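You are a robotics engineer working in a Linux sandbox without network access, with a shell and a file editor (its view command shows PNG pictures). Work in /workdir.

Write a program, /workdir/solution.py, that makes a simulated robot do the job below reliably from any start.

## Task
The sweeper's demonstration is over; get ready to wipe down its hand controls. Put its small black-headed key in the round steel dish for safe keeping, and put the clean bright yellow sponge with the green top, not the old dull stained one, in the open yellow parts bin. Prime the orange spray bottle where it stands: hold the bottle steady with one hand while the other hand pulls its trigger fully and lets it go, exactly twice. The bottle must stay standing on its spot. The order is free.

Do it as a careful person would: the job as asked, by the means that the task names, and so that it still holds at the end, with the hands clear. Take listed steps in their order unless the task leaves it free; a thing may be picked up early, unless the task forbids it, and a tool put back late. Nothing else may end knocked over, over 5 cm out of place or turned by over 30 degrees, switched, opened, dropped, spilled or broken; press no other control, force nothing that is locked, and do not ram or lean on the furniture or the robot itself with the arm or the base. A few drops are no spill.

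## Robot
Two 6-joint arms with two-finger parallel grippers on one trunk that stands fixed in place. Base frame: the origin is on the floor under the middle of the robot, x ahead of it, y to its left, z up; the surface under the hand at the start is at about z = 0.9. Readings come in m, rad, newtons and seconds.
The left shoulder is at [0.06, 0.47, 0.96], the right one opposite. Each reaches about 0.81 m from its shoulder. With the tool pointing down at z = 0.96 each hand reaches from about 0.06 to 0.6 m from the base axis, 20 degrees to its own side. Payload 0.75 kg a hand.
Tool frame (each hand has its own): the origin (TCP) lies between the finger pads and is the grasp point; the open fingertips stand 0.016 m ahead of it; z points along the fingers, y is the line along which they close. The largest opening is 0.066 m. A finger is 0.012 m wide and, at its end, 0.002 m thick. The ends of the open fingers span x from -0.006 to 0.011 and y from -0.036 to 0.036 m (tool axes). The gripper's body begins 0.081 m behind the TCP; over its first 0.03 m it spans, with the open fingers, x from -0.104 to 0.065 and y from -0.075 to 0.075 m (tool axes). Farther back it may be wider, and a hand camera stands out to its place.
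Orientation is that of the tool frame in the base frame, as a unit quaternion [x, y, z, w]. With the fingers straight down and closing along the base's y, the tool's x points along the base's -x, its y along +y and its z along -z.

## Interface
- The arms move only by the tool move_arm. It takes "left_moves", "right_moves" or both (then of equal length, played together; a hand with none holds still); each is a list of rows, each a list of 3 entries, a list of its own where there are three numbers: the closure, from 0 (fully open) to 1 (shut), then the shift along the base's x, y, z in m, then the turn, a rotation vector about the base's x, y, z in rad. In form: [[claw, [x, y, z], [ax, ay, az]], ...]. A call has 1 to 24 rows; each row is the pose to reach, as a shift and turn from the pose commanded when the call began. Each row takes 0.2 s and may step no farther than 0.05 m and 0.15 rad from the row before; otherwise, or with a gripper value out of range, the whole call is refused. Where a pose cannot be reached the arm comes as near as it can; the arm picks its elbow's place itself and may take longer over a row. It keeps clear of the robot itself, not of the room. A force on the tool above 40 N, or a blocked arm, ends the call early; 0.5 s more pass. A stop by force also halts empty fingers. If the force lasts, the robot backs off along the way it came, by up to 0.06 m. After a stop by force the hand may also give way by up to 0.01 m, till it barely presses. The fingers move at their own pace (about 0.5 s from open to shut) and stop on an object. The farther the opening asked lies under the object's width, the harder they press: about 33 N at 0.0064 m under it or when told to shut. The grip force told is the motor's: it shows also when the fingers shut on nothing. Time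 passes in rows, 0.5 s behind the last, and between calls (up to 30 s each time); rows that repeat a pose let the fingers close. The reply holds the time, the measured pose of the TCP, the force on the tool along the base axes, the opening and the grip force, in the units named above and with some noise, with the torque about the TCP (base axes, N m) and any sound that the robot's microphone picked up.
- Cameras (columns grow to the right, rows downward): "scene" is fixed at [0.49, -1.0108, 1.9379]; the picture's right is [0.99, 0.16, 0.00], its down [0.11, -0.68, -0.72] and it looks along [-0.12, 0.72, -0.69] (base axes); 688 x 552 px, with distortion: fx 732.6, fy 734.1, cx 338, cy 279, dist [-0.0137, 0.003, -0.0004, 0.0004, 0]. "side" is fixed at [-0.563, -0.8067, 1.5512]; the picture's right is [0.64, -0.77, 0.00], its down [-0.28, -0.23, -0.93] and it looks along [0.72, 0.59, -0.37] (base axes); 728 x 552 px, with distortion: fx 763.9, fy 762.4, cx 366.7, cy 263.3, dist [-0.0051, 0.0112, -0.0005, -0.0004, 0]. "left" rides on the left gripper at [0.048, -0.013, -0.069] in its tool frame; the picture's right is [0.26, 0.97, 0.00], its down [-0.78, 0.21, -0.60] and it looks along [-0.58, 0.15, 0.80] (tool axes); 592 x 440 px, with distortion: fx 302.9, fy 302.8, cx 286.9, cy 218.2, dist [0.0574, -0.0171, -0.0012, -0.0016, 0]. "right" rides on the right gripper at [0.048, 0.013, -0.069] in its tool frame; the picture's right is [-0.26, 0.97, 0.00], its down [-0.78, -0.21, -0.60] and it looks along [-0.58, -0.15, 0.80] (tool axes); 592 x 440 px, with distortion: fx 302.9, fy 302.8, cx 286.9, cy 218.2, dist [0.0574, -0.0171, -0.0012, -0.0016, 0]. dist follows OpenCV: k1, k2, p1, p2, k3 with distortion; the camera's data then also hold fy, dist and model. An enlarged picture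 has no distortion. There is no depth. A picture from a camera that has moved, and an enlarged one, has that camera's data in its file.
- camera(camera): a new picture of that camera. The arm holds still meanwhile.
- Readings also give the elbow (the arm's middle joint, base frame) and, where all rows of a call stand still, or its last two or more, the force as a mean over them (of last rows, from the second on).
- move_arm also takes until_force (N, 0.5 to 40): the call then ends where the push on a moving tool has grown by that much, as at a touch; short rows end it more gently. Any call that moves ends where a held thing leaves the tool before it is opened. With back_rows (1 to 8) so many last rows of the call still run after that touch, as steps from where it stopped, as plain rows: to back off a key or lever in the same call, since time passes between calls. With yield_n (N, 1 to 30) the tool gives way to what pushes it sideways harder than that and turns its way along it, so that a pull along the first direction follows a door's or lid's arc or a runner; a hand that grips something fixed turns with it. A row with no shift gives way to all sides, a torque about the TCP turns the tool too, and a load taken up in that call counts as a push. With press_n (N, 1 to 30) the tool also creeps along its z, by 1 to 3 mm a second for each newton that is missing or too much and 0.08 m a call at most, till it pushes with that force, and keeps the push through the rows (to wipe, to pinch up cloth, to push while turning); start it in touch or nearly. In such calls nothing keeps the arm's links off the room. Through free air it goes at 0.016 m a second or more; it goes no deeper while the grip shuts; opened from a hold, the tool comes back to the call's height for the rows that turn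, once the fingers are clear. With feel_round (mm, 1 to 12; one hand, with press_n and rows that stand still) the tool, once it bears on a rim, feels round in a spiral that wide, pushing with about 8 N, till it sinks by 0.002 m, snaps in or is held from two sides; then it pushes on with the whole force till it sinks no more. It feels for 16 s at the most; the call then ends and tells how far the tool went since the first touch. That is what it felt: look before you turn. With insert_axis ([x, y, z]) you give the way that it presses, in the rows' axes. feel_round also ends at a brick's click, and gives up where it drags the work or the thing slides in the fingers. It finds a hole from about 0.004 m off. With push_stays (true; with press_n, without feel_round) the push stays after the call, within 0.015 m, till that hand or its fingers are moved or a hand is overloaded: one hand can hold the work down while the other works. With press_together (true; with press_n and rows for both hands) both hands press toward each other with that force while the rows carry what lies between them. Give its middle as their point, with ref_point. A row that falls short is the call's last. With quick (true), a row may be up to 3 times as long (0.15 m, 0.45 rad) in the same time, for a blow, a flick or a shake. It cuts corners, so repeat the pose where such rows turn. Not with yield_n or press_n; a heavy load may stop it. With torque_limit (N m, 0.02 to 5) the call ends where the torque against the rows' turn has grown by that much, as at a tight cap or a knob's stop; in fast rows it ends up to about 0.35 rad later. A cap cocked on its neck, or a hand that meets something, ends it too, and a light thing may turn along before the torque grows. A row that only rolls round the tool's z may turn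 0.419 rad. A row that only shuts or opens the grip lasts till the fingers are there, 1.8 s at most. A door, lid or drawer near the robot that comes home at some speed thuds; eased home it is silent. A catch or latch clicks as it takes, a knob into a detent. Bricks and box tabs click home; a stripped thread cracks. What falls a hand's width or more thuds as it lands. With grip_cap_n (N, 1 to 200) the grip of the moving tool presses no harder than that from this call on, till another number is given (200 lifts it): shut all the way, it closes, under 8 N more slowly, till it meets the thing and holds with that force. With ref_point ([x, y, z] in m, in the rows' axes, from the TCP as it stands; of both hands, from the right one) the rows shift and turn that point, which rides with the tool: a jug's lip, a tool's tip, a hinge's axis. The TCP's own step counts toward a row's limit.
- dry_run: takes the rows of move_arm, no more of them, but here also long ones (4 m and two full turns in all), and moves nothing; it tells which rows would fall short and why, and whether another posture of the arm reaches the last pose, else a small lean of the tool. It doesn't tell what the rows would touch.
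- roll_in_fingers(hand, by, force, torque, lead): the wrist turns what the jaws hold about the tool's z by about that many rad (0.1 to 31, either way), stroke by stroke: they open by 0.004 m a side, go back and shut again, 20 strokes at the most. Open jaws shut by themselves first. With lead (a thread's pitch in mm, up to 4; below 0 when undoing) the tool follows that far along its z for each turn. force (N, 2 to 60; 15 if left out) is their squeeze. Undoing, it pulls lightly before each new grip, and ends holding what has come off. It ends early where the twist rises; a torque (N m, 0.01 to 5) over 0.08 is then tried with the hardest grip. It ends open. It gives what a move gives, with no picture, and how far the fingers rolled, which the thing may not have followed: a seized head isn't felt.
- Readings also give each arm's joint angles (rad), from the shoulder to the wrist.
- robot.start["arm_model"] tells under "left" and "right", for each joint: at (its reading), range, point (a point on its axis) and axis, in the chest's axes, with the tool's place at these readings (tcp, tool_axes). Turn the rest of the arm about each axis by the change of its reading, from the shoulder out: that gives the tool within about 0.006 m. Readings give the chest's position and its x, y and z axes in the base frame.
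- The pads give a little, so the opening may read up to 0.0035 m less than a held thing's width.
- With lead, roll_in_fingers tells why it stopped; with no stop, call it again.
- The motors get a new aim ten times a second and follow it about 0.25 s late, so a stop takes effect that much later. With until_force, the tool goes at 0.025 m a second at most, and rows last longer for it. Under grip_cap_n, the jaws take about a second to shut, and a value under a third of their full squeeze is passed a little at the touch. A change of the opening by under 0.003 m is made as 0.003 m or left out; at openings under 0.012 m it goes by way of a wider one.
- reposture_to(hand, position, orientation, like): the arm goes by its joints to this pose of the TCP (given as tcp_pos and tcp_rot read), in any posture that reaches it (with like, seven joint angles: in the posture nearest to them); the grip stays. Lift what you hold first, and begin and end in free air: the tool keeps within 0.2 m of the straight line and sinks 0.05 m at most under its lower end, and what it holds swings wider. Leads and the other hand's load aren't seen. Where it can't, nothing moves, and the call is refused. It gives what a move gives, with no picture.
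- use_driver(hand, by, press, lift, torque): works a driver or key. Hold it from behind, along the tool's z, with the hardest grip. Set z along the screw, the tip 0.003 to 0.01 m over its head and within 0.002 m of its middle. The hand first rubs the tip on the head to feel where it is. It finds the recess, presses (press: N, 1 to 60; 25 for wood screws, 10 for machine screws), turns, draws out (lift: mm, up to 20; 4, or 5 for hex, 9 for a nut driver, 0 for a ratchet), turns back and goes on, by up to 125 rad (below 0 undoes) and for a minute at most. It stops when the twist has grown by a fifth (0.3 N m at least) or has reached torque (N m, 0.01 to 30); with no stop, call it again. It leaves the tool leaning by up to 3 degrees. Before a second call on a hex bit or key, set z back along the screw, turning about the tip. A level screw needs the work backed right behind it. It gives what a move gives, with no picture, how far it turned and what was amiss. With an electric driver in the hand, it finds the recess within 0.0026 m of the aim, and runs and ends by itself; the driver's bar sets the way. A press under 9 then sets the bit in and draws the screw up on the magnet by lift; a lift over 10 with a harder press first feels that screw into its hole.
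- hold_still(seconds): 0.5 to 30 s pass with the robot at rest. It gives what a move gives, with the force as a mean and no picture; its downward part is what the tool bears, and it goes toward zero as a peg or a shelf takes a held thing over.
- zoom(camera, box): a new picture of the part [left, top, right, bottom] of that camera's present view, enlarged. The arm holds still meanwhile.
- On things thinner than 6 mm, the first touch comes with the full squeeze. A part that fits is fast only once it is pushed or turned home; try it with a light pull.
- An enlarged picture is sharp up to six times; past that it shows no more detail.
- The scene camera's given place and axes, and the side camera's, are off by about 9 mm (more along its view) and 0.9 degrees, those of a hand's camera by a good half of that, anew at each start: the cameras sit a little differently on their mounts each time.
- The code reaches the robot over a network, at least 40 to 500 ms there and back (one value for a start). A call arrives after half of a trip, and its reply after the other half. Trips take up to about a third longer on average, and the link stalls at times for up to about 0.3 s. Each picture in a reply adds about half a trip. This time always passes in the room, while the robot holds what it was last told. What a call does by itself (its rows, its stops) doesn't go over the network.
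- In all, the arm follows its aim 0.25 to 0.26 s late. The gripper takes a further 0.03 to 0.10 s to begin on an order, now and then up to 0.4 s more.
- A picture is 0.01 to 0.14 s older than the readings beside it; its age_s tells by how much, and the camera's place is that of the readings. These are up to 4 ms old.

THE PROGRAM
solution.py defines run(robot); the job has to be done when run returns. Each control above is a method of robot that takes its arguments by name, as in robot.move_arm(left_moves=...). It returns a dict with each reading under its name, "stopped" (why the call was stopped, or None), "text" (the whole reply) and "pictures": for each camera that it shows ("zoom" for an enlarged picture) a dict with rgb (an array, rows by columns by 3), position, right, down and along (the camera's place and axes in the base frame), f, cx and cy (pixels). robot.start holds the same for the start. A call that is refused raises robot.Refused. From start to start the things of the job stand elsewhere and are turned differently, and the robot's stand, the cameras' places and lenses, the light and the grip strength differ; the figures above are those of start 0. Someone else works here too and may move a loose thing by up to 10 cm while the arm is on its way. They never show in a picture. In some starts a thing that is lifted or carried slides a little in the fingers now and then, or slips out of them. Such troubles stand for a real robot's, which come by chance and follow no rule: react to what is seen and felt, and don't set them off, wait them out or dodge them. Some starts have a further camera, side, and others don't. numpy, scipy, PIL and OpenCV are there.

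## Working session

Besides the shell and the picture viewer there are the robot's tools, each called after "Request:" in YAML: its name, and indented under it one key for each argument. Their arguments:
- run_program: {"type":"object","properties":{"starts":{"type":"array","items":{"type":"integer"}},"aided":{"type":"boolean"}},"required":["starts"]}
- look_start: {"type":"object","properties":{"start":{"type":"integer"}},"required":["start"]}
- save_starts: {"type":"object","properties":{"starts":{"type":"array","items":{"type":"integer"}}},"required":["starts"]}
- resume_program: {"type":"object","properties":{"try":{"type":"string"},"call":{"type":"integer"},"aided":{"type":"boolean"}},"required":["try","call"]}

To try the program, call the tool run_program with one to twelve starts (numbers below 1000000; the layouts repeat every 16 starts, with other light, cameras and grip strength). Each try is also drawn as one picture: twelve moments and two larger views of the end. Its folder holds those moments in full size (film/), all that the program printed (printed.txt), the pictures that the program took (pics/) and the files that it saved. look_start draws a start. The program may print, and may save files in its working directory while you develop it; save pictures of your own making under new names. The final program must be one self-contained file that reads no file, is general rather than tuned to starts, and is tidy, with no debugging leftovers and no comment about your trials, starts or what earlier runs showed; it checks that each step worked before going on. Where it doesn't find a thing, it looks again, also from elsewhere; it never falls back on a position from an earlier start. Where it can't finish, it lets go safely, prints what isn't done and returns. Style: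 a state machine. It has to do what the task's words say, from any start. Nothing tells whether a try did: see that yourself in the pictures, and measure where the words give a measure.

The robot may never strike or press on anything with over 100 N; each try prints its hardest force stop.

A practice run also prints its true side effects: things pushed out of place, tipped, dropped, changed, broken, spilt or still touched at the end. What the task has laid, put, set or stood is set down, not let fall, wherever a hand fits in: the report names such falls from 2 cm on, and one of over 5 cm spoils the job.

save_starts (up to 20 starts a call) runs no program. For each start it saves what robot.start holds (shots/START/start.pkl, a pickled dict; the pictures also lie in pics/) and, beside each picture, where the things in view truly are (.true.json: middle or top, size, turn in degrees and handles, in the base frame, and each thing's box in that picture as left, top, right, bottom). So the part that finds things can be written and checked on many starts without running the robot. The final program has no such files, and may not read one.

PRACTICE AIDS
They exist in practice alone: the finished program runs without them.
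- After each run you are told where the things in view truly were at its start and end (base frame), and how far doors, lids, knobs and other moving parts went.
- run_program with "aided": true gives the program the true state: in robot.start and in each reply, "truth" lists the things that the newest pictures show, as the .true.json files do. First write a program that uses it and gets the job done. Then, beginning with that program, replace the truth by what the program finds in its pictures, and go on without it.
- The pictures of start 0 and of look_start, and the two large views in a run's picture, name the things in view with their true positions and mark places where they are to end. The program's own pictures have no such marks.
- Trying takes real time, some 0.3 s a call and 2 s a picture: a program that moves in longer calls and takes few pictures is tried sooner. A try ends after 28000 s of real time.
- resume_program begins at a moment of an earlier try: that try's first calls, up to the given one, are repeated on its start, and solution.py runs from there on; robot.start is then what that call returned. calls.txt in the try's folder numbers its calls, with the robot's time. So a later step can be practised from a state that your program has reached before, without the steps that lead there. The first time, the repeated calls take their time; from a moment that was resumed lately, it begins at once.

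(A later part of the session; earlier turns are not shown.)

```bash
cd /workdir && ls && wc -l src/*.py && cat build.sh && cat src/10_geometry.py src/20_robot.py
```

```text
build.sh
dev
mont.py
pics
runs
shots
solution.py
src
start0
sub.py
summ.py
tr.sh
  193 src/10_geometry.py
   98 src/20_robot.py
  425 src/30_vision.py
   54 src/40_things.py
   53 src/50_atlas.py
  283 src/60_hand.py
  248 src/70_rig.py
  291 src/80_errands.py
  153 src/85_priming.py
  179 src/90_job.py
 1977 total
#!/bin/bash
cd /workdir; cat src/[0-9]*.py > solution.py; cp solution.py dev/sol.py
if [ "$1" = dev ]; then cat dev/harness.py >> solution.py; echo "ONLY = [$2]" >> solution.py; fi
"""Put the key in the steel dish and the clean sponge in the yellow bin, and prime the orange spray bottle.

Things are found by fitting their known shapes to the outlines of their colours in the pictures. The fixed
cameras give a rough map; every grasp is then steered by the hand's own camera, which is first calibrated
on the fingers that it sees. The trigger is pulled by squeezing it against the bottle's collar while the
other hand holds the neck. The job itself is the state machine in class Job.
"""
import itertools
from collections import Counter
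from contextlib import suppress
from dataclasses import dataclass
from enum import Enum, auto

import cv2
import numpy as np
from scipy.linalg import block_diag
from scipy.ndimage import distance_transform_edt
from scipy.spatial import ConvexHull
from scipy.spatial.transform import Rotation

MM = 0.001
DEG = np.pi / 180
UP = np.array([0.0, 0.0, 1.0])
FAR = 0.05
TABLE_Z = 0.9
WORK_ZONE = ((0.2, 0.8), (-0.65, 0.65))


# ---------------------------------------------------------------- geometry

def turn(vector):
    return Rotation.from_rotvec(vector).as_matrix()


def turn_vector(matrix):
    return Rotation.from_matrix(matrix).as_rotvec()


def about(axis, angle):
    """Rotations about the x, y or z axis (0, 1, 2) by one angle or an array of them."""
    angle = np.asarray(angle, float)
    i, j = (axis + 1) % 3, (axis + 2) % 3
    matrix = np.zeros(angle.shape + (3, 3))
    matrix[..., axis, axis] = 1
    matrix[..., i, i] = matrix[..., j, j] = np.cos(angle)
    matrix[..., j, i] = np.sin(angle)
    matrix[..., i, j] = -np.sin(angle)
    return matrix


def frame(rotation=np.eye(3), origin=(0, 0, 0)):
    rotation, origin = np.asarray(rotation), np.asarray(origin)
    pose = np.zeros(np.broadcast_shapes(rotation.shape[:-2], origin.shape[:-1]) + (4, 4))
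    pose[..., :3, :3], pose[..., :3, 3], pose[..., 3, 3] = rotation, origin, 1
    return pose


def inverse(pose):
    back = np.swapaxes(pose[..., :3, :3], -1, -2)
    return frame(back, -(back @ pose[..., :3, 3:])[..., 0])


def moved(pose, change):
    """The pose after a shift, and a turn about its own origin, in the outer axes."""
    return frame(turn(change[3:]) @ pose[:3, :3], pose[:3, 3] + change[:3])


def gap(pose, other):
    """The shift and the turn that lead from one pose to another."""
    return np.concatenate([other[:3, 3] - pose[:3, 3], turn_vector(other[:3, :3] @ pose[:3, :3].T)])


def carry(pose, points):
    """Points (n, 3) given in the frame of each pose, in the outer frame."""
    return points @ np.swapaxes(pose[..., :3, :3], -1, -2) + pose[..., None, :3, 3]


def shifted(pose, shift):
    return frame(pose[..., :3, :3], pose[..., :3, 3] + shift)


def backed(pose, distance):
    """A tool pose drawn back along its fingers."""
    return shifted(pose, -distance * pose[..., :3, 2])


def standing(spot):
    """The frame of a thing on the table at spot = (x, y, yaw); three more numbers raise it and lean it."""
    rise, *lean = spot[3:] if len(spot) > 3 else (0, 0, 0)
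    return frame(turn([*lean, 0]) @ about(2, spot[2]), [spot[0], spot[1], TABLE_Z + rise])


def motion_at(point):
    """How a small shift and turn about the origin move a thing at the point: x, y, yaw, rise and leans."""
    matrix = np.eye(6)
    matrix[:3, 3:] = np.cross(np.eye(3), point).T
    return matrix[[0, 1, 5, 2, 3, 4]]


def turns_about(points, axes):
    """Small turns about axes through points, as columns of a shift and a turn about the origin."""
    return np.vstack([np.cross(points, axes).T, np.transpose(axes)])


def wrap(angle, period=2 * np.pi):
    return (angle + period / 2) % period - period / 2


def ramp(value, zero, one):
    return np.clip((value - zero) / (one - zero), 0, 1)


def grid(*axes):
    """All combinations of the given values, as one array for each axis."""
    return [a.ravel() for a in np.meshgrid(*axes, indexing='ij')]


# ---------------------------------------------------------------- solids: lists of convex parts, given in mm

def box(xs, ys, zs):
    return MM * np.array(list(itertools.product(xs, ys, zs)), float)


def oval(half_x, half_y, z, squareness=2.0):
    angle = np.linspace(0, 2 * np.pi, 32, endpoint=False)
    unit = np.column_stack([np.cos(angle), np.sin(angle)])
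    rim = np.sign(unit) * abs(unit) ** (2 / squareness) * [half_x, half_y]
    return MM * np.column_stack([rim, np.full(len(rim), z)])


def drum(radius, low, high):
    return np.vstack([oval(radius, radius, low), oval(radius, radius, high)])


def slab(profile, half_width):
    """A side profile of (x, z) corners, with a width along y."""
    return np.vstack([box([x], (-half_width, half_width), [z]) for x, z in profile])


def plate(half_profile, low, high):
    """A top view of (x, y) corners, mirrored in y, with a height."""
    return np.vstack([box([x], (-y, y), (low, high)) for x, y in half_profile])


def rounded(half_x, half_y, radius, low, high):
    arc = np.linspace(0, np.pi / 2, 5)
    corners = [(side * (half_x - radius + radius * np.cos(a)), half_y - radius + radius * np.sin(a))
               for side in (-1, 1) for a in arc]
    return plate(corners, low, high)


def posed(pose, parts):
    return [carry(pose, part) for part in parts]


def skin(parts, spacing):
    """Points spread over the surface of a solid."""
    points = []
    for part in parts:
        for corners in part[ConvexHull(part).simplices]:
            n = int(np.linalg.norm(corners - np.roll(corners, 1, 0), axis=1).max() / spacing * 1.5) + 1
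            a, b = grid(np.arange(n + 1), np.arange(n + 1))
            points.append(np.column_stack([a, b, n - a - b])[a + b <= n] / n @ corners)
    points = np.vstack([np.vstack(parts)] + points)
    return points[np.unique(np.round(points / spacing), axis=0, return_index=True)[1]]


class Field:
    """The signed distance to a solid, looked up in a grid."""

    def __init__(self, parts, cell):
        corners = np.vstack(parts)
        self.cell, self.low = cell, corners.min(0) - FAR
        self.size = np.ceil((corners.max(0) + FAR - self.low) / cell).astype(int)
        inside = np.zeros(self.size, bool)
        for part in parts:
            first = ((part.min(0) - self.low) / cell).astype(int) - 1
            last = ((part.max(0) - self.low) / cell).astype(int) + 2
            index = np.column_stack(grid(*map(np.arange, first, last)))
            for plane in ConvexHull(part).equations:
                index = index[(self.low + index * cell) @ plane[:3] + plane[3] < cell / 2]
            inside[tuple(index.T)] = True
        self.distance = (cell * (distance_transform_edt(~inside) - distance_transform_edt(inside))).astype(np.float32)

    def nearest(self, pose, points):
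        """The least distance of each row of points from the solid at the pose; FAR at the most."""
        index = ((points - pose[:3, 3]) @ pose[:3, :3] - self.low) / self.cell + 0.5
        near = ((index >= 0) & (index < self.size)).all(-1)
        distances = np.full(near.shape, FAR)
        distances[near] = self.distance[tuple(index[near].astype(int).T)]
        return np.minimum(distances.min(-1), FAR)


# ---------------------------------------------------------------- the arms: kinematics and shape

SHOULDER = {'left': np.array([0.06, 0.47, 0.96]), 'right': np.array([0.06, -0.47, 0.96])}
JOINT_SIGNS = {'left': np.array([-1, 1, 1, -1, 1, -1]), 'right': np.ones(6)}
UPPER_ARM = np.array([0.05955, 0.0, 0.3])
FOREARM = 0.3
WRIST_TO_TCP = 0.1997
TOOL_AXES = np.array([[0.0, 0, 1], [0, 1, 0], [-1, 0, 0]])
JOINT_LOW = np.array([-2.0, -1.6, 0.4, -2.5, 0.13, -2.95])
JOINT_HIGH = np.array([2.0, 1.18, 2.9, 2.5, 2.15, 2.95])
REST = np.array([0.0, -0.45, 1.45, 0.0, 1.75, 0.0])
FULL_OPENING = 0.066
FINGERTIP, FINGER_TAPER = np.array([0.0025, 0.0, 0.016]), 15 * DEG


def tool_turn(azimuth, dip, roll=0.0):
    """The fingers point along the azimuth, dipped below level; with no roll they close level."""
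    return about(2, azimuth) @ about(1, dip) @ about(0, roll) @ TOOL_AXES


def forward(side, joints):
    """The frames of the tool and of the forearm."""
    waist, shoulder, elbow, roll, pitch, spin = np.moveaxis(joints, -1, 0)
    elbow_at = SHOULDER[side] + about(2, waist) @ about(1, shoulder) @ UPPER_ARM
    forearm = about(2, waist) @ about(1, shoulder + elbow - np.pi / 2)
    tool = forearm @ about(0, roll) @ about(1, pitch) @ about(0, spin) @ TOOL_AXES
    tcp = elbow_at + FOREARM * forearm[..., 0] + WRIST_TO_TCP * tool[..., 2]
    return frame(tool, tcp), frame(forearm, elbow_at)


def joint_motions(side, joints):
    """How each joint moves the tool, as columns of a shift and a turn about the origin."""
    tool, forearm = forward(side, joints)
    wrist, across, along = backed(tool, WRIST_TO_TCP)[:3, 3], forearm[:3, 1], forearm[:3, 0]
    axes = [UP, across, across, along, turn(joints[3] * along) @ across, tool[:3, 2]]
    return turns_about([SHOULDER[side], SHOULDER[side], forearm[:3, 3], wrist, wrist, wrist], axes)


def solve(side, tool):
    """The joints (elbow up, wrist bent forward) for tool poses; out of reach, the elbow comes out straight."""
    wrist = tool[..., :3, 3] - WRIST_TO_TCP * tool[..., :3, 2] - SHOULDER[side]
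    reach, upper = np.linalg.norm(wrist, axis=-1), np.linalg.norm(UPPER_ARM)
    rise = np.arcsin(wrist[..., 2] / reach)
    at_shoulder = np.arccos(np.clip((upper ** 2 + reach ** 2 - FOREARM ** 2) / (2 * upper * reach), -1, 1))
    at_wrist = np.arccos(np.clip((FOREARM ** 2 + reach ** 2 - upper ** 2) / (2 * FOREARM * reach), -1, 1))
    waist = np.arctan2(wrist[..., 1], wrist[..., 0])
    shoulder = np.pi / 2 - rise - at_shoulder - np.arctan2(UPPER_ARM[0], UPPER_ARM[2])
    forearm = about(2, waist) @ about(1, at_wrist - rise)
    m = np.swapaxes(forearm, -1, -2) @ tool[..., :3, :3] @ TOOL_AXES.T
    return np.stack([waist, shoulder, at_wrist - rise + np.pi / 2 - shoulder,
                     np.arctan2(m[..., 1, 0], -m[..., 2, 0]), np.arccos(np.clip(m[..., 0, 0], -1, 1)),
                     np.arctan2(m[..., 0, 1], m[..., 0, 2])], -1)


def spare(joints):
    """The radians left to the nearest joint limit."""
    return np.minimum(joints - JOINT_LOW, JOINT_HIGH - joints).min(-1)


def awkwardness(joints):
    """The cost of a posture. With the elbow near straight, the joints' friction passes for a great force;
    with the wrist near straight, small moves take wide turns."""
    return (4 * np.maximum(0.25 - spare(joints), 0) + 40 * np.maximum(1.08 - joints[..., 2], 0) ** 3
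            + 4 * np.maximum(0.5 - joints[..., 4], 0) + 0.04 * abs(joints - REST)[..., 3:].sum(-1))


def tip_at(turns, x, y, z):
    """Tool poses with these turns and the middle between the fingertips at these places."""
    return frame(turns, np.stack(np.broadcast_arrays(x, y, z), -1) - turns @ FINGERTIP)


FINGER_END = np.vstack([box((-2.4, 7.3), (0.3, 2), [16]), box((-15.2, 15.2), (3.7, 17.9), [-21.6])])
FINGER_MIDDLE = np.vstack([FINGER_END[4:], box((-27, 24), (6, 32), [-53])])
FINGER_ROOT = np.vstack([FINGER_MIDDLE[4:], box((-22, 22), (1, 33), [-62]), box((-20, 20), (1, 30), [-80])])
HAND_BODY = [box((-24, 24), (-75, 75), (-106, -79)),
             box((-30, 30), (-32, 32), (-140, -106)),
             slab([(-61, -110), (-98, -92), (-108, -118), (-72, -138)], 22),
             box((-62, -30), (-14, 14), (-138, -116)),
             slab([(24, -90), (44, -80), (54, -68), (67, -81), (55, -95), (24, -98)], 24),
             drum(36, -220, -140)]
FOREARM_BODY = [box((0, 300), (-30, 30), (-25, 35))]


def fingers(opening, sections=(FINGER_END, FINGER_MIDDLE, FINGER_ROOT)):
    return [(part + [0, opening / 2, 0]) * [1, side, 1] for side in (1, -1) for part in sections]


def finger_skin(opening):
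    points = FINGER_SKIN + [0, opening / 2, 0]
    return np.vstack([points, points * [1, -1, 1]])


FINGER_SKIN = skin([FINGER_END, FINGER_MIDDLE, FINGER_ROOT], 8 * MM)
HAND_SKIN = np.vstack([skin(HAND_BODY[:-1], 8 * MM), skin(HAND_BODY[-1:], 20 * MM)])
FOREARM_SKIN = skin(FOREARM_BODY, 30 * MM)
ARM_FIELDS = (Field(HAND_BODY + fingers(0.04), 4 * MM), Field(FOREARM_BODY, 8 * MM))
```

```bash
cd /workdir && cat src/30_vision.py src/40_things.py
```

```text
# ---------------------------------------------------------------- pictures

def camera_frame(picture):
    axes = np.column_stack([picture['right'], picture['down'], picture['along']])
    return frame(Rotation.from_matrix(axes).as_matrix(), picture['position'])


class View:
    """A picture freed of distortion, with its camera's frame and what is in doubt about that frame."""

    def __init__(self, picture, camera=None):
        self.camera, self.f, self.centre = camera, picture['f'], np.array([picture['cx'], picture['cy']])
        rgb = np.ascontiguousarray(picture['rgb'])
        self.size = np.array(rgb.shape[1::-1])
        if picture.get('dist') is not None:
            lens = np.array([[self.f, 0, self.centre[0]], [0, picture.get('fy', self.f), self.centre[1]], [0, 0, 1]])
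            pinhole = lens.copy()
            pinhole[1, 1] = self.f
            maps = cv2.initUndistortRectifyMap(lens, np.asarray(picture['dist'], float), None, pinhole,
                                               rgb.shape[1::-1], cv2.CV_32FC1)
            rgb = cv2.remap(rgb, *maps, cv2.INTER_LINEAR, borderMode=cv2.BORDER_REPLICATE)
        self.rgb = cv2.GaussianBlur(rgb.astype(np.float32) + 1, (0, 0), 0.8)
        self.pose = self.given = camera_frame(picture)
        self.slopes = None      # how the camera's errors move it
        self.doubt = None       # the covariance of that motion
        self.blocked = np.zeros(rgb.shape[:2], np.uint8)
        self.colours = {}

    def local(self, points):
        return (points - self.pose[:3, 3]) @ self.pose[:3, :3]

    def project(self, points):
        local = self.local(points)
        return self.centre + self.f * local[..., :2] / np.maximum(local[..., 2:], 0.01)

    def gradient(self, points, normals):
        """The shift in pixels along each normal for a metre's shift of its point."""
        local = self.local(points)
        slope = np.column_stack([normals, -(normals * local[:, :2]).sum(1) / local[:, 2]])
        return self.f / local[:, 2:] * slope @ self.pose[:3, :3].T

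    def on_level(self, pixel, z):
        """Where the pixel's ray comes down to the height z; None if it doesn't."""
        ray = self.pose[:3, :3] @ np.append((pixel - self.centre) / self.f, 1)
        length = (z - self.pose[2, 3]) / ray[2]
        return self.pose[:3, 3] + length * ray if length > 0 else None

    def shows(self, points):
        pixels = self.project(points)
        index = np.clip(pixels, 0, self.size - 1).astype(int)
        within = ((pixels > 4) & (pixels < self.size - 5)).all(-1) & (self.local(points)[..., 2] > 0.02)
        return within & (self.blocked[index[..., 1], index[..., 0]] == 0)

    def clearest_ray(self):
        """The direction that is farthest from all that is blocked, and from the picture's border."""
        room = distance_transform_edt(np.pad(self.blocked == 0, 1))[1:-1, 1:-1]
        pixel = np.unravel_index(room.argmax(), room.shape)[::-1]
        ray = self.pose[:3, :3] @ np.append(pixel - self.centre, self.f)
        return ray / np.linalg.norm(ray)

    def stamp(self, parts, covers=()):
        """The silhouette of a solid, less that of its covers."""
        mask = np.zeros_like(self.blocked)
        for value, solid in ((1, parts), (0, covers)):
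            for part in solid:
                if self.local(part)[:, 2].min() > 0.005:
                    fill(mask, self.project(part), value)
        return mask

    def block(self, parts, rim=5):
        """Marks what a solid hides."""
        self.blocked |= cv2.dilate(self.stamp(parts), np.ones((2 * rim + 1, 2 * rim + 1), np.uint8))

    def colour(self, test):
        if test not in self.colours:
            self.colours[test] = test(*np.moveaxis(self.rgb, -1, 0)).astype(np.float32)
        return self.colours[test]


def fill(image, pixels, value=1):
    hull = cv2.convexHull(np.clip(pixels, -4000, 4000).astype(np.float32))
    cv2.fillConvexPoly(image, np.rint(hull * 8).astype(np.int32), value, shift=3)


def sample(image, pixels):
    pixels = pixels.astype(np.float32)
    return cv2.remap(image, pixels[..., 0], pixels[..., 1], cv2.INTER_LINEAR, borderMode=cv2.BORDER_REPLICATE)


def saturation(r, g, b):
    high, low = np.maximum(np.maximum(r, g), b), np.minimum(np.minimum(r, g), b)
    return (high - low) / (high + low + 20)


def wood(r, g, b):
    return (abs(g / r - 0.78) < 0.1) & (abs(b / g - 0.7) < 0.13) & (r > 60)


def of_wood(values, r, g, b, usual):
    """The median of the values over the table top's pixels."""
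    top = wood(r, g, b)
    return np.median(values[top]) if top.mean() > 0.03 else usual


def orange(r, g, b):
    """Glossy orange, with its pink glints."""
    body = ramp(g / r, 0.67, 0.57) * ramp(g / r, 0.2, 0.28) * ramp(b / r, 0.5, 0.38) * ramp(r, 25, 50)
    hue = (g - b) / np.maximum(r - b, 1)
    return np.maximum(body, ramp(hue, 0.34, 0.26) * ramp(r - g, 12, 19) * ramp(b / r, 0.3, 0.4) * ramp(r, 70, 100))


def yellow(r, g, b):
    return ramp(g / r, 0.62, 0.7) * ramp(g / r, 1.1, 1.0) * ramp(b / g, 0.56, 0.44) * ramp(r, 30, 50)


def green(r, g, b):
    return ramp(g / r, 1.1, 1.35) * ramp(g / b, 1.1, 1.3) * ramp(g - np.maximum(r, b), 3, 7)


def foam(r, g, b):
    return ramp(g / r, 0.6, 0.68) * ramp(g / r, 1.1, 1.0) * ramp(b / g / of_wood(b / g, r, g, b, 0.7), 0.92, 0.8)


def blue(r, g, b):
    return ramp(b / r, 1.6, 2.2) * ramp(b / g, 1.25, 1.5) * ramp(b, 25, 45)


def dark(r, g, b):
    return ramp(np.maximum(np.maximum(r, g), b), 90, 35)


def unseen(r, g, b):
    """Black may be a part of the robot, so it says nothing on what lies behind it."""
    return (np.maximum(np.maximum(r, g), b) < 62) & (saturation(r, g, b) < 0.13)


def grey(r, g, b):
    level = saturation(r, g, b)
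    return ramp(level / of_wood(level, r, g, b, 0.25), 0.7, 0.35)


def steel(r, g, b):
    return grey(r, g, b) * ramp(g, 30, 50)


def black(r, g, b):
    return ramp(r / of_wood(r, r, g, b, 150), 0.7, 0.5) * ramp(saturation(r, g, b), 0.2, 0.12)


# ---------------------------------------------------------------- fitting shapes to pictures

@dataclass(eq=False)
class Shape:
    """A thing as it rests on the table, in its own frame."""
    colour: object          # the colour of the parts
    parts: list
    period: float           # it looks the same after this turn; 0 if it is round
    covers: tuple = ()      # parts of other colours
    marker: object = None   # the colour by which it is first spotted, if that is another one
    trim: tuple = None      # a second colour that it has to show, and the parts of that colour
    field: Field = None     # of all that a hand must keep clear of
    lopsided: bool = False  # its ends differ in a way that matters to its outline alone
    least_fill: float = 0.8
    least_score: float = 0.6

    def __post_init__(self):
        corners = np.vstack(self.parts)
        self.middle, self.extent = corners[:, 2].mean(), np.ptp(corners, axis=0).max()
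        self.bounds = box(*zip(corners.min(0) / MM, corners.max(0) / MM))

    def at(self, spot):
        pose = standing(spot)
        return posed(pose, self.parts), posed(pose, self.covers)


@dataclass
class Sighting:
    shape: Shape
    spot: np.ndarray         # x, y, yaw, and how far it seems raised and leant
    information: np.ndarray  # what the edges tell of those six numbers
    pull: np.ndarray         # where the edges alone would draw them, weighted by that information
    score: float             # how much of the outline in sight lies on an edge of the right colour
    seen: float              # how much of the outline is in sight
    support: float           # the length of those edges, in pixels


def outline(view, parts, covers=(), spacing=4.0):
    """Points on the edge of a solid's silhouette, and their outward normals in the picture."""
    hulls = []
    for part in (*parts, *covers):
        pixels = np.clip(view.project(part), -4000, 4000)
        order = cv2.convexHull(pixels.astype(np.float32), returnPoints=False)[:, 0]
        sides = np.roll(pixels[order], -1, 0) - pixels[order]
        lengths = np.linalg.norm(sides, axis=1) + 1e-9
        hulls.append((part[order], pixels[order], lengths, sides[:, ::-1] * [1, -1] / lengths[:, None]))
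    points, normals = [], []
    for k, (corners, _, lengths, outward) in enumerate(hulls[:len(parts)]):
        ends = np.cumsum(lengths)
        along = np.arange(spacing / 2, ends[-1], spacing)
        side = np.searchsorted(ends, along)
        share = ((ends[side] - along) / lengths[side])[:, None]
        spots = corners[side] * share + np.roll(corners, -1, 0)[side] * (1 - share)
        beside = view.project(spots) + 1.5 * outward[side]
        free = np.ones(len(spots), bool)
        for _, pixels, _, others in hulls[:k] + hulls[k + 1:]:
            free &= (beside @ others.T - (pixels * others).sum(1)).max(1) > 0
        points.append(spots[free])
        normals.append(outward[side][free])
    return np.vstack(points), np.vstack(normals)


def nearest_edges(view, colour, pixels, normals, reach):
    """How far out along each normal the colour ends, and whether it clearly ends there."""
    steps = np.arange(-reach - 2, reach + 2.1, 0.5 if reach < 10 else 1.0)
    width = 4 if reach < 10 else 3
    line = pixels[:, None] + steps[:, None] * normals[:, None]
    sums = np.cumsum(np.pad(sample(view.colour(colour), line), ((0, 0), (1, 0))), 1)
    drop = (2 * sums[:, width:-width] - sums[:, :-2 * width] - sums[:, 2 * width:]) / width
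    places = (steps[width - 1:-width] + steps[width:len(steps) - width + 1]) / 2
    best = (drop * (1 - 0.4 * abs(places) / reach)).argmax(1)
    offset, clear = places[best], drop[np.arange(len(best)), best] > 0.3
    edge = pixels + offset[:, None] * normals
    clear &= sample(view.blocked, (edge + 2 * normals)[None])[0] == 0
    if reach < 6:
        across = sample(view.rgb, edge[:, None] + np.linspace(-3, 3, 13)[:, None] * normals[:, None])
        change = across[:, 0] - across[:, -1]
        share = ((across - across[:, -1:]) @ change[..., None])[..., 0] / ((change ** 2).sum(1)[:, None] + 1)
        offset = offset + np.clip(np.clip(share, 0, 1).sum(1) / 2 - 3.25, -1.5, 1.5)
    return offset, clear


def robust_step(slopes, misses, noise, spread, prior, off_prior):
    """One Gauss-Newton step that discounts misses beyond the spread; gives it and its information matrix."""
    step, information = np.zeros(len(prior)), prior
    for width in (3 * spread, 1.5 * spread, spread, spread):
        weights = 1 / (1 + ((misses - slopes @ step) / width) ** 2) ** 2 / noise ** 2
        information = slopes.T * weights @ slopes + prior
        step = np.linalg.solve(information, slopes.T @ (weights * misses) - prior @ off_prior)
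    return step, information


def stencil(view, parts, covers, scale, corner, size):
    """A solid's silhouette (1) and a band around it (-1), in a scaled window of the picture."""
    inside, covered = np.zeros(size[::-1], np.uint8), np.zeros(size[::-1], np.uint8)
    for image, solid in ((inside, parts), (covered, covers)):
        for part in solid:
            fill(image, (view.project(part) - corner + 0.5) * scale - 0.5)
    band = cv2.dilate(inside, cv2.getStructuringElement(cv2.MORPH_ELLIPSE, (11, 11)))
    return (2.0 * inside - band).astype(np.float32) * (1 - covered)


def evidence(view, shape, scale, corner, size):
    """In the same window: 1 where the picture has the shape's colour, -1 where not, 0 where it can't tell."""
    image = 2 * view.colour(shape.colour) - 1
    if shape.marker is not black:
        image = np.where((image < 0) & (view.colour(unseen) > 0), -0.15, image)
    image = (image * (1 - view.blocked)).astype(np.float32)
    if scale < 0.8:
        image = cv2.GaussianBlur(image, (0, 0), 0.4 / scale)
    return cv2.warpAffine(image, np.column_stack([scale * np.eye(2), (0.5 - corner) * scale - 0.5]), tuple(size))


def rough_matches(view, shape, spots, radius):
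    """For each spot, the shift of the silhouette in the picture that suits best: (merit, spot, shift)."""
    depth = view.local(np.append(spots[0][:2], TABLE_Z + shape.middle))[2]
    solids = [shape.at(spot) for spot in spots]
    pixels = view.project(np.vstack([np.vstack(parts) for parts, _ in solids]))
    slack = min(radius * view.f / max(depth, 0.05), 150)
    low, high = np.maximum(pixels.min(0), -slack), np.minimum(pixels.max(0), view.size + slack)
    if (high - low < 4).any():
        return []
    scale = min(1.5, 60 / np.sqrt(np.prod(high - low)))
    corner, size, pad = low - 6 / scale, ((high - low) * scale).astype(int) + 12, int(slack * scale) + 1
    field = evidence(view, shape, scale, corner - pad / scale, size + 2 * pad)
    away = np.hypot(*np.mgrid[-pad:pad + 1, -pad:pad + 1]) / pad
    matches = []
    for spot, (parts, covers) in zip(spots, solids):
        pattern = stencil(view, parts, covers, scale, corner, size)
        merit = cv2.matchTemplate(field, pattern, cv2.TM_CCORR) / (abs(pattern).sum() + 1) - 0.03 * away ** 2
        row, column = np.unravel_index(merit.argmax(), merit.shape)
        matches.append((merit[row, column], spot, (np.array([column, row]) - pad) / scale))
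    return matches


def edge_slopes(view, spot, points, normals):
    """How far each edge point moves along its normal with each of the spot's six numbers."""
    slope = view.gradient(points, normals)
    return np.hstack([slope, np.cross(points - standing(spot)[:3, 3], slope)])[:, [0, 1, 5, 2, 3, 4]]


def fit(view, shape, spot, shift, leeway):
    """Pulls the shape's outline onto the picture's edges; leeway is how far x, y and yaw may be off."""
    start = np.concatenate([spot, np.zeros(3)])
    levelling = motion_at(standing(spot)[:3, 3])[3:]
    doubt = levelling @ view.doubt @ levelling.T + np.diag([2 * MM, 0.5 * DEG, 0.5 * DEG]) ** 2
    prior = np.linalg.inv(block_diag(np.diag(leeway) ** 2, doubt))
    extent = min(np.ptp(view.project(np.vstack(shape.at(spot)[0])), axis=0).max(), 400)
    spacing = np.clip(extent / 40, 1.5, 5)
    points, normals = outline(view, *shape.at(spot), spacing)
    near = (view.local(points)[:, 2] > 0.03) & (abs(view.project(points) + shift - view.size / 2) < view.size / 2).all(1)
    slopes = edge_slopes(view, start, points[near], normals[near])
    spot = start + robust_step(slopes, normals[near] @ shift, 15, 100, prior, np.zeros(6))[0]
    for reach in (*np.maximum(extent * np.array([0.09, 0.07, 0.05, 0.03, 0.02]), 3), 4, 3, 3):
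        points, normals = outline(view, *shape.at(spot), spacing)
        in_sight = view.shows(points)
        if in_sight.sum() < 12:
            return None
        points, normals = points[in_sight], normals[in_sight]
        pixels, slopes = view.project(points), edge_slopes(view, spot, points, normals)
        misses, clear = nearest_edges(view, shape.colour, pixels, normals, reach)
        pixels_a_mm = view.f * MM / np.median(view.local(points)[:, 2])
        noise = np.hypot(2.5, 1.2 * pixels_a_mm) * (1 + reach / 8)
        step, information = robust_step(slopes[clear], misses[clear], noise, max(reach / 2.5, 1.5), prior, spot - start)
        spot = spot + step
    on_edge = clear & (abs(misses - slopes @ step) < np.hypot(1.5, 0.6 * pixels_a_mm))
    inner = (pixels - 2.5 * normals)[None]
    hidden = (sample(view.colour(unseen), inner)[0] > 0.5) & (sample(view.colour(shape.colour), inner)[0] < 0.5)
    hidden &= ~on_edge
    inside = view.stamp(*shape.at(spot)) > view.blocked
    coloured = view.colour(shape.colour)[inside] > 0.5
    filled = coloured.sum() / ((coloured | (view.colour(unseen)[inside] == 0)).sum() + 1)
    strain = spot[3:] @ prior[3:, 3:] @ spot[3:]
    score = on_edge.sum() / ((~hidden).sum() + 1) * min(1, filled / shape.least_fill) ** 2 - 0.01 * max(0, strain - 12)
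    return Sighting(shape, spot, information - prior, prior @ (spot - start), score,
                    (~hidden).sum() / len(in_sight), on_edge.sum() * spacing)


def match(view, shape, xy, radius, yaw=None):
    """The best fit of the shape near a place, at any yaw or near the given one; None if there is none."""
    period = shape.period * (2 if shape.lopsided else 1)
    if not period:
        yaws, leeway = [0.0], 1e-3
    elif yaw is None:
        yaws, leeway = np.arange(0, period, 15 * DEG), 0.3
    else:
        yaws, leeway = np.arange(yaw, yaw + period - 1, np.pi), 0.12
    matches = rough_matches(view, shape, [np.append(xy[:2], yaw) for yaw in yaws], radius)
    tried, sightings = [], []
    for merit, spot, shift in sorted(matches, key=lambda m: -m[0]):
        if len(tried) < 4 and merit > 0.05 and all(abs(wrap(spot[2] - t, period)) > 0.6 for t in tried):
            tried.append(spot[2])
            sighting = fit(view, shape, spot, shift, (radius, radius, leeway))
            if sighting and yaw is not None and shape.period > np.pi and spot[2] != yaw:
                sighting.score -= 0.05 if convincing(sighting) else 1
            sightings.append(sighting)
    stray = 0.0 if yaw is None else 0.25 / radius ** 2
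    return max(filter(None, sightings), key=lambda s: worth(s) - stray * ((s.spot[:2] - xy[:2]) ** 2).sum(), default=None)


def worth(sighting):
    return sighting.score * min(1.0, 0.4 + sighting.seen)


def convincing(sighting):
    """Whether a sighting can stand by itself."""
    return sighting is not None and sighting.score >= sighting.shape.least_score and sighting.seen >= 0.5


def plausible(sighting):
    """Whether a sighting will do for a thing that was expected there."""
    return sighting is not None and (sighting.score >= sighting.shape.least_score and sighting.seen >= 0.3
                                     or sighting.score >= 0.4 and sighting.support >= 150)


def in_work_zone(place, margin=0.0):
    return all(low - margin < value < high + margin for value, (low, high) in zip(place, WORK_ZONE))


def candidates(view, shape):
    """Places in the work zone with a patch of the shape's colour and about its size, the likeliest first."""
    mask = ((view.colour(shape.marker or shape.colour) > 0.5) & (view.blocked == 0)).astype(np.uint8)
    mask = cv2.morphologyEx(mask, cv2.MORPH_OPEN, np.ones((3, 3), np.uint8))
    _, _, stats, centres = cv2.connectedComponentsWithStats(mask)
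    found = []
    for area, centre in zip(stats[1:, cv2.CC_STAT_AREA], centres[1:]):
        place = view.on_level(centre, TABLE_Z + shape.middle) if area >= 12 else None
        if place is not None and in_work_zone(place, 0.05):
            pixels = view.project(np.vstack(shape.at([*place[:2], 0.8])[0])).astype(np.float32)
            share = area / (cv2.contourArea(cv2.convexHull(pixels)) + 1)
            if 0.15 < share < (1.6 if shape.marker else 4):
                found.append((abs(np.log(share / 0.8)), place))
    return [place for _, place in sorted(found, key=lambda f: f[0])[:6]]


def trimmed(view, sighting):
    """Whether the thing has its second colour, as far as that part of it is in sight."""
    if sighting.shape.trim is None:
        return True
    colour, parts = sighting.shape.trim
    patch = view.stamp(posed(standing(sighting.spot), parts), sighting.shape.at(sighting.spot)[0]) > view.blocked
    return patch.sum() < 40 or view.colour(colour)[patch].mean() > 0.25


def search(view, shape):
    """The sightings of the shape anywhere in the picture, the best first."""
    sightings = [match(view, shape, place, 0.45 * shape.extent) for place in candidates(view, shape)]
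    return sorted((s for s in sightings if s and in_work_zone(s.spot) and trimmed(view, s)), key=worth, reverse=True)


def fit_mount(given, views, openings):
    """The true frame of a hand's camera in the tool frame, from its views of the fingers, and how well it fits."""
    prior = np.diag(np.array([6 * MM] * 3 + [0.35 * DEG] * 3) ** -2)
    fits = []
    for shift in [np.zeros(3)] + [sign * 8 * MM * axis for axis in np.eye(3) for sign in (1, -1)]:
        change = np.concatenate([shift, np.zeros(3)])
        for reach in (45, 35, 25, 15, 9, 5, 4, 3):
            slopes, misses, count = [], [], 0
            for view, opening in zip(views, openings):
                view.pose = moved(given, change)
                points, normals = outline(view, fingers(opening, [FINGER_END]))
                keep = view.shows(points) & (points[:, 2] > FINGER_END[:, 2].min() + MM)
                points, normals = points[keep], normals[keep]
                offset, clear = nearest_edges(view, dark, view.project(points), normals, reach)
                slope = view.gradient(points, normals)
                slopes.append(-np.hstack([slope, np.cross(points - view.pose[:3, 3], slope)])[clear])
                misses.append(offset[clear])
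                count += len(points)
            misses = np.concatenate(misses)
            change += robust_step(np.vstack(slopes), misses, 2 + reach / 4, max(reach / 2.5, 1), prior, change)[0]
        fits.append((moved(given, change), (abs(misses) < 1.2).sum() / count))
        if fits[-1][1] > 0.8:
            break
    return max(fits, key=lambda f: f[1])


# ---------------------------------------------------------------- the things

# The bottle: the origin lies under its neck, and x points out of the nozzle.
BOTTLE_RINGS = [oval(50.1, 27.1, 0, 2.6), oval(53.7, 28, 8, 2.6), oval(53.6, 28.6, 100, 2.6),
                oval(47.3, 25.8, 116, 2.6), oval(30.8, 21.3, 147, 2.5), oval(15.5, 15.9, 177),
                oval(13.6, 13.6, 186), oval(13.6, 13.6, 208.6)]
BOTTLE_BODY = [np.vstack(BOTTLE_RINGS[:4])] + [np.vstack(BOTTLE_RINGS[k:k + 2]) for k in range(3, 7)]
COLLAR = [drum(16.5, 208.6, 226.2), drum(10.7, 226.2, 240)]
TRIGGER = [slab([(31.2, 246), (40.6, 247), (39.6, 220.6), (47.2, 220.6)], 6.2),
           slab([(38.8, 201.6), (43.9, 201.6), (39.6, 220.6), (47.2, 220.6)], 6.2)]
TRIGGER_PIVOT = np.array([36, 0, 248]) * MM
TRIGGER_TRAVEL = 20 * DEG
NOZZLE = [box((45, 58), (-7.4, 7.4), (252.8, 267.8))]
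SPRAY_HEAD = (slab([(45, 250), (45, 268), (42, 270), (-24, 267), (-31, 262), (-35, 245), (-16, 238), (14, 240)], 12.5),
              slab([(-31, 262), (-39.5, 232), (-34, 226.5), (-16, 238)], 12.5))
BOTTLE_TOP = COLLAR + TRIGGER + NOZZLE
BOTTLE = Shape(orange, BOTTLE_BODY + BOTTLE_TOP, 2 * np.pi, SPRAY_HEAD, least_fill=0.5,
               field=Field([*BOTTLE_BODY, *BOTTLE_TOP, *SPRAY_HEAD], 2.5 * MM))
HEAD_FIELD, TRIGGER_FIELD = Field([*NOZZLE, *SPRAY_HEAD], 1.5 * MM), Field(TRIGGER, 2 * MM)
OTHER_BOTTLE = Shape(blue, BOTTLE_BODY, np.pi, least_fill=0.5, least_score=0.45,
                     field=Field([np.vstack([oval(62, 36, 0, 3), oval(62, 36, 120, 3), oval(66, 28, 275, 3)])], 5 * MM))

# The key: the origin lies under the widest part of its head, and x points along the blade.
KEY_HEAD = plate([(-12, 8), (-11, 10.8), (-8, 12.6), (7, 12.6), (17.5, 5.5)], 0, 6)
KEY_BLADE = [box((17.5, 21.5), (-5, 5), (2, 4)), plate([(21.5, 3), (34, 3), (37.5, 0.3)], 2, 4)]
KEY = Shape(grey, [KEY_HEAD] + KEY_BLADE, 2 * np.pi, marker=black)

DISH_FLOOR = 14 * MM
DISH_WALL = np.vstack([box((58, 62), (-12, 12), [0]), box((69, 75), (-15, 15), [42])])
DISH = Shape(steel, [drum(73, 40, 42)], 0, least_score=0.5,
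             field=Field(list(carry(frame(about(2, np.arange(16) * np.pi / 8)), DISH_WALL)), 3 * MM))

SPONGE_SIZE, SPONGE_BLOCK = np.array([96, 66, 32]) * MM, box((-48, 48), (-33, 33), (0, 32))
SPONGE = Shape(green, [rounded(47.5, 32, 8, 24, 31), rounded(46.5, 31, 7, 31, 32)], np.pi,
               trim=(foam, [rounded(47.5, 32, 8, 1, 24)]), field=Field([SPONGE_BLOCK], 4 * MM))

# The bin: x points out of its low front.
BIN_WALLS = [np.vstack([box((-117.5, 117.5), (side * 71, side * 75), [125]),
                        box((-114, 114), (side * 68, side * 71), [0])]) for side in (-1, 1)]
BIN_WALLS += [np.vstack([box((-117.5, -113), (-75, 75), [125]), box((-114, -111), (-71, 71), [0])]),
              np.vstack([box((112, 116), (-73, 73), [65]), box((111, 114), (-71, 71), [0])]),
              box((-114, 114), (-71, 71), (0, 4)), box((-117, -102), (-73, 73), (112, 121)),
              box((114, 117.5), (-74, -63), (65, 125)), box((114, 117.5), (63, 74), (65, 125))]
BIN_SIDES = BIN_WALLS[:3] + BIN_WALLS[5:6]
BIN = Shape(yellow, BIN_WALLS, np.pi, lopsided=True,
            field=Field(BIN_SIDES + [part * [-1, 1, 1] for part in BIN_SIDES[2:]], 2.5 * MM))
BIN_FLOOR = 4 * MM

# The shapes in which each thing may be found.
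THINGS = {'bottle': [BOTTLE], 'bin': [BIN], 'dish': [DISH], 'other bottle': [OTHER_BOTTLE],
          'sponge': [SPONGE], 'key': [KEY]}
FIXTURES = ('bottle', 'bin', 'dish', 'other bottle')
```

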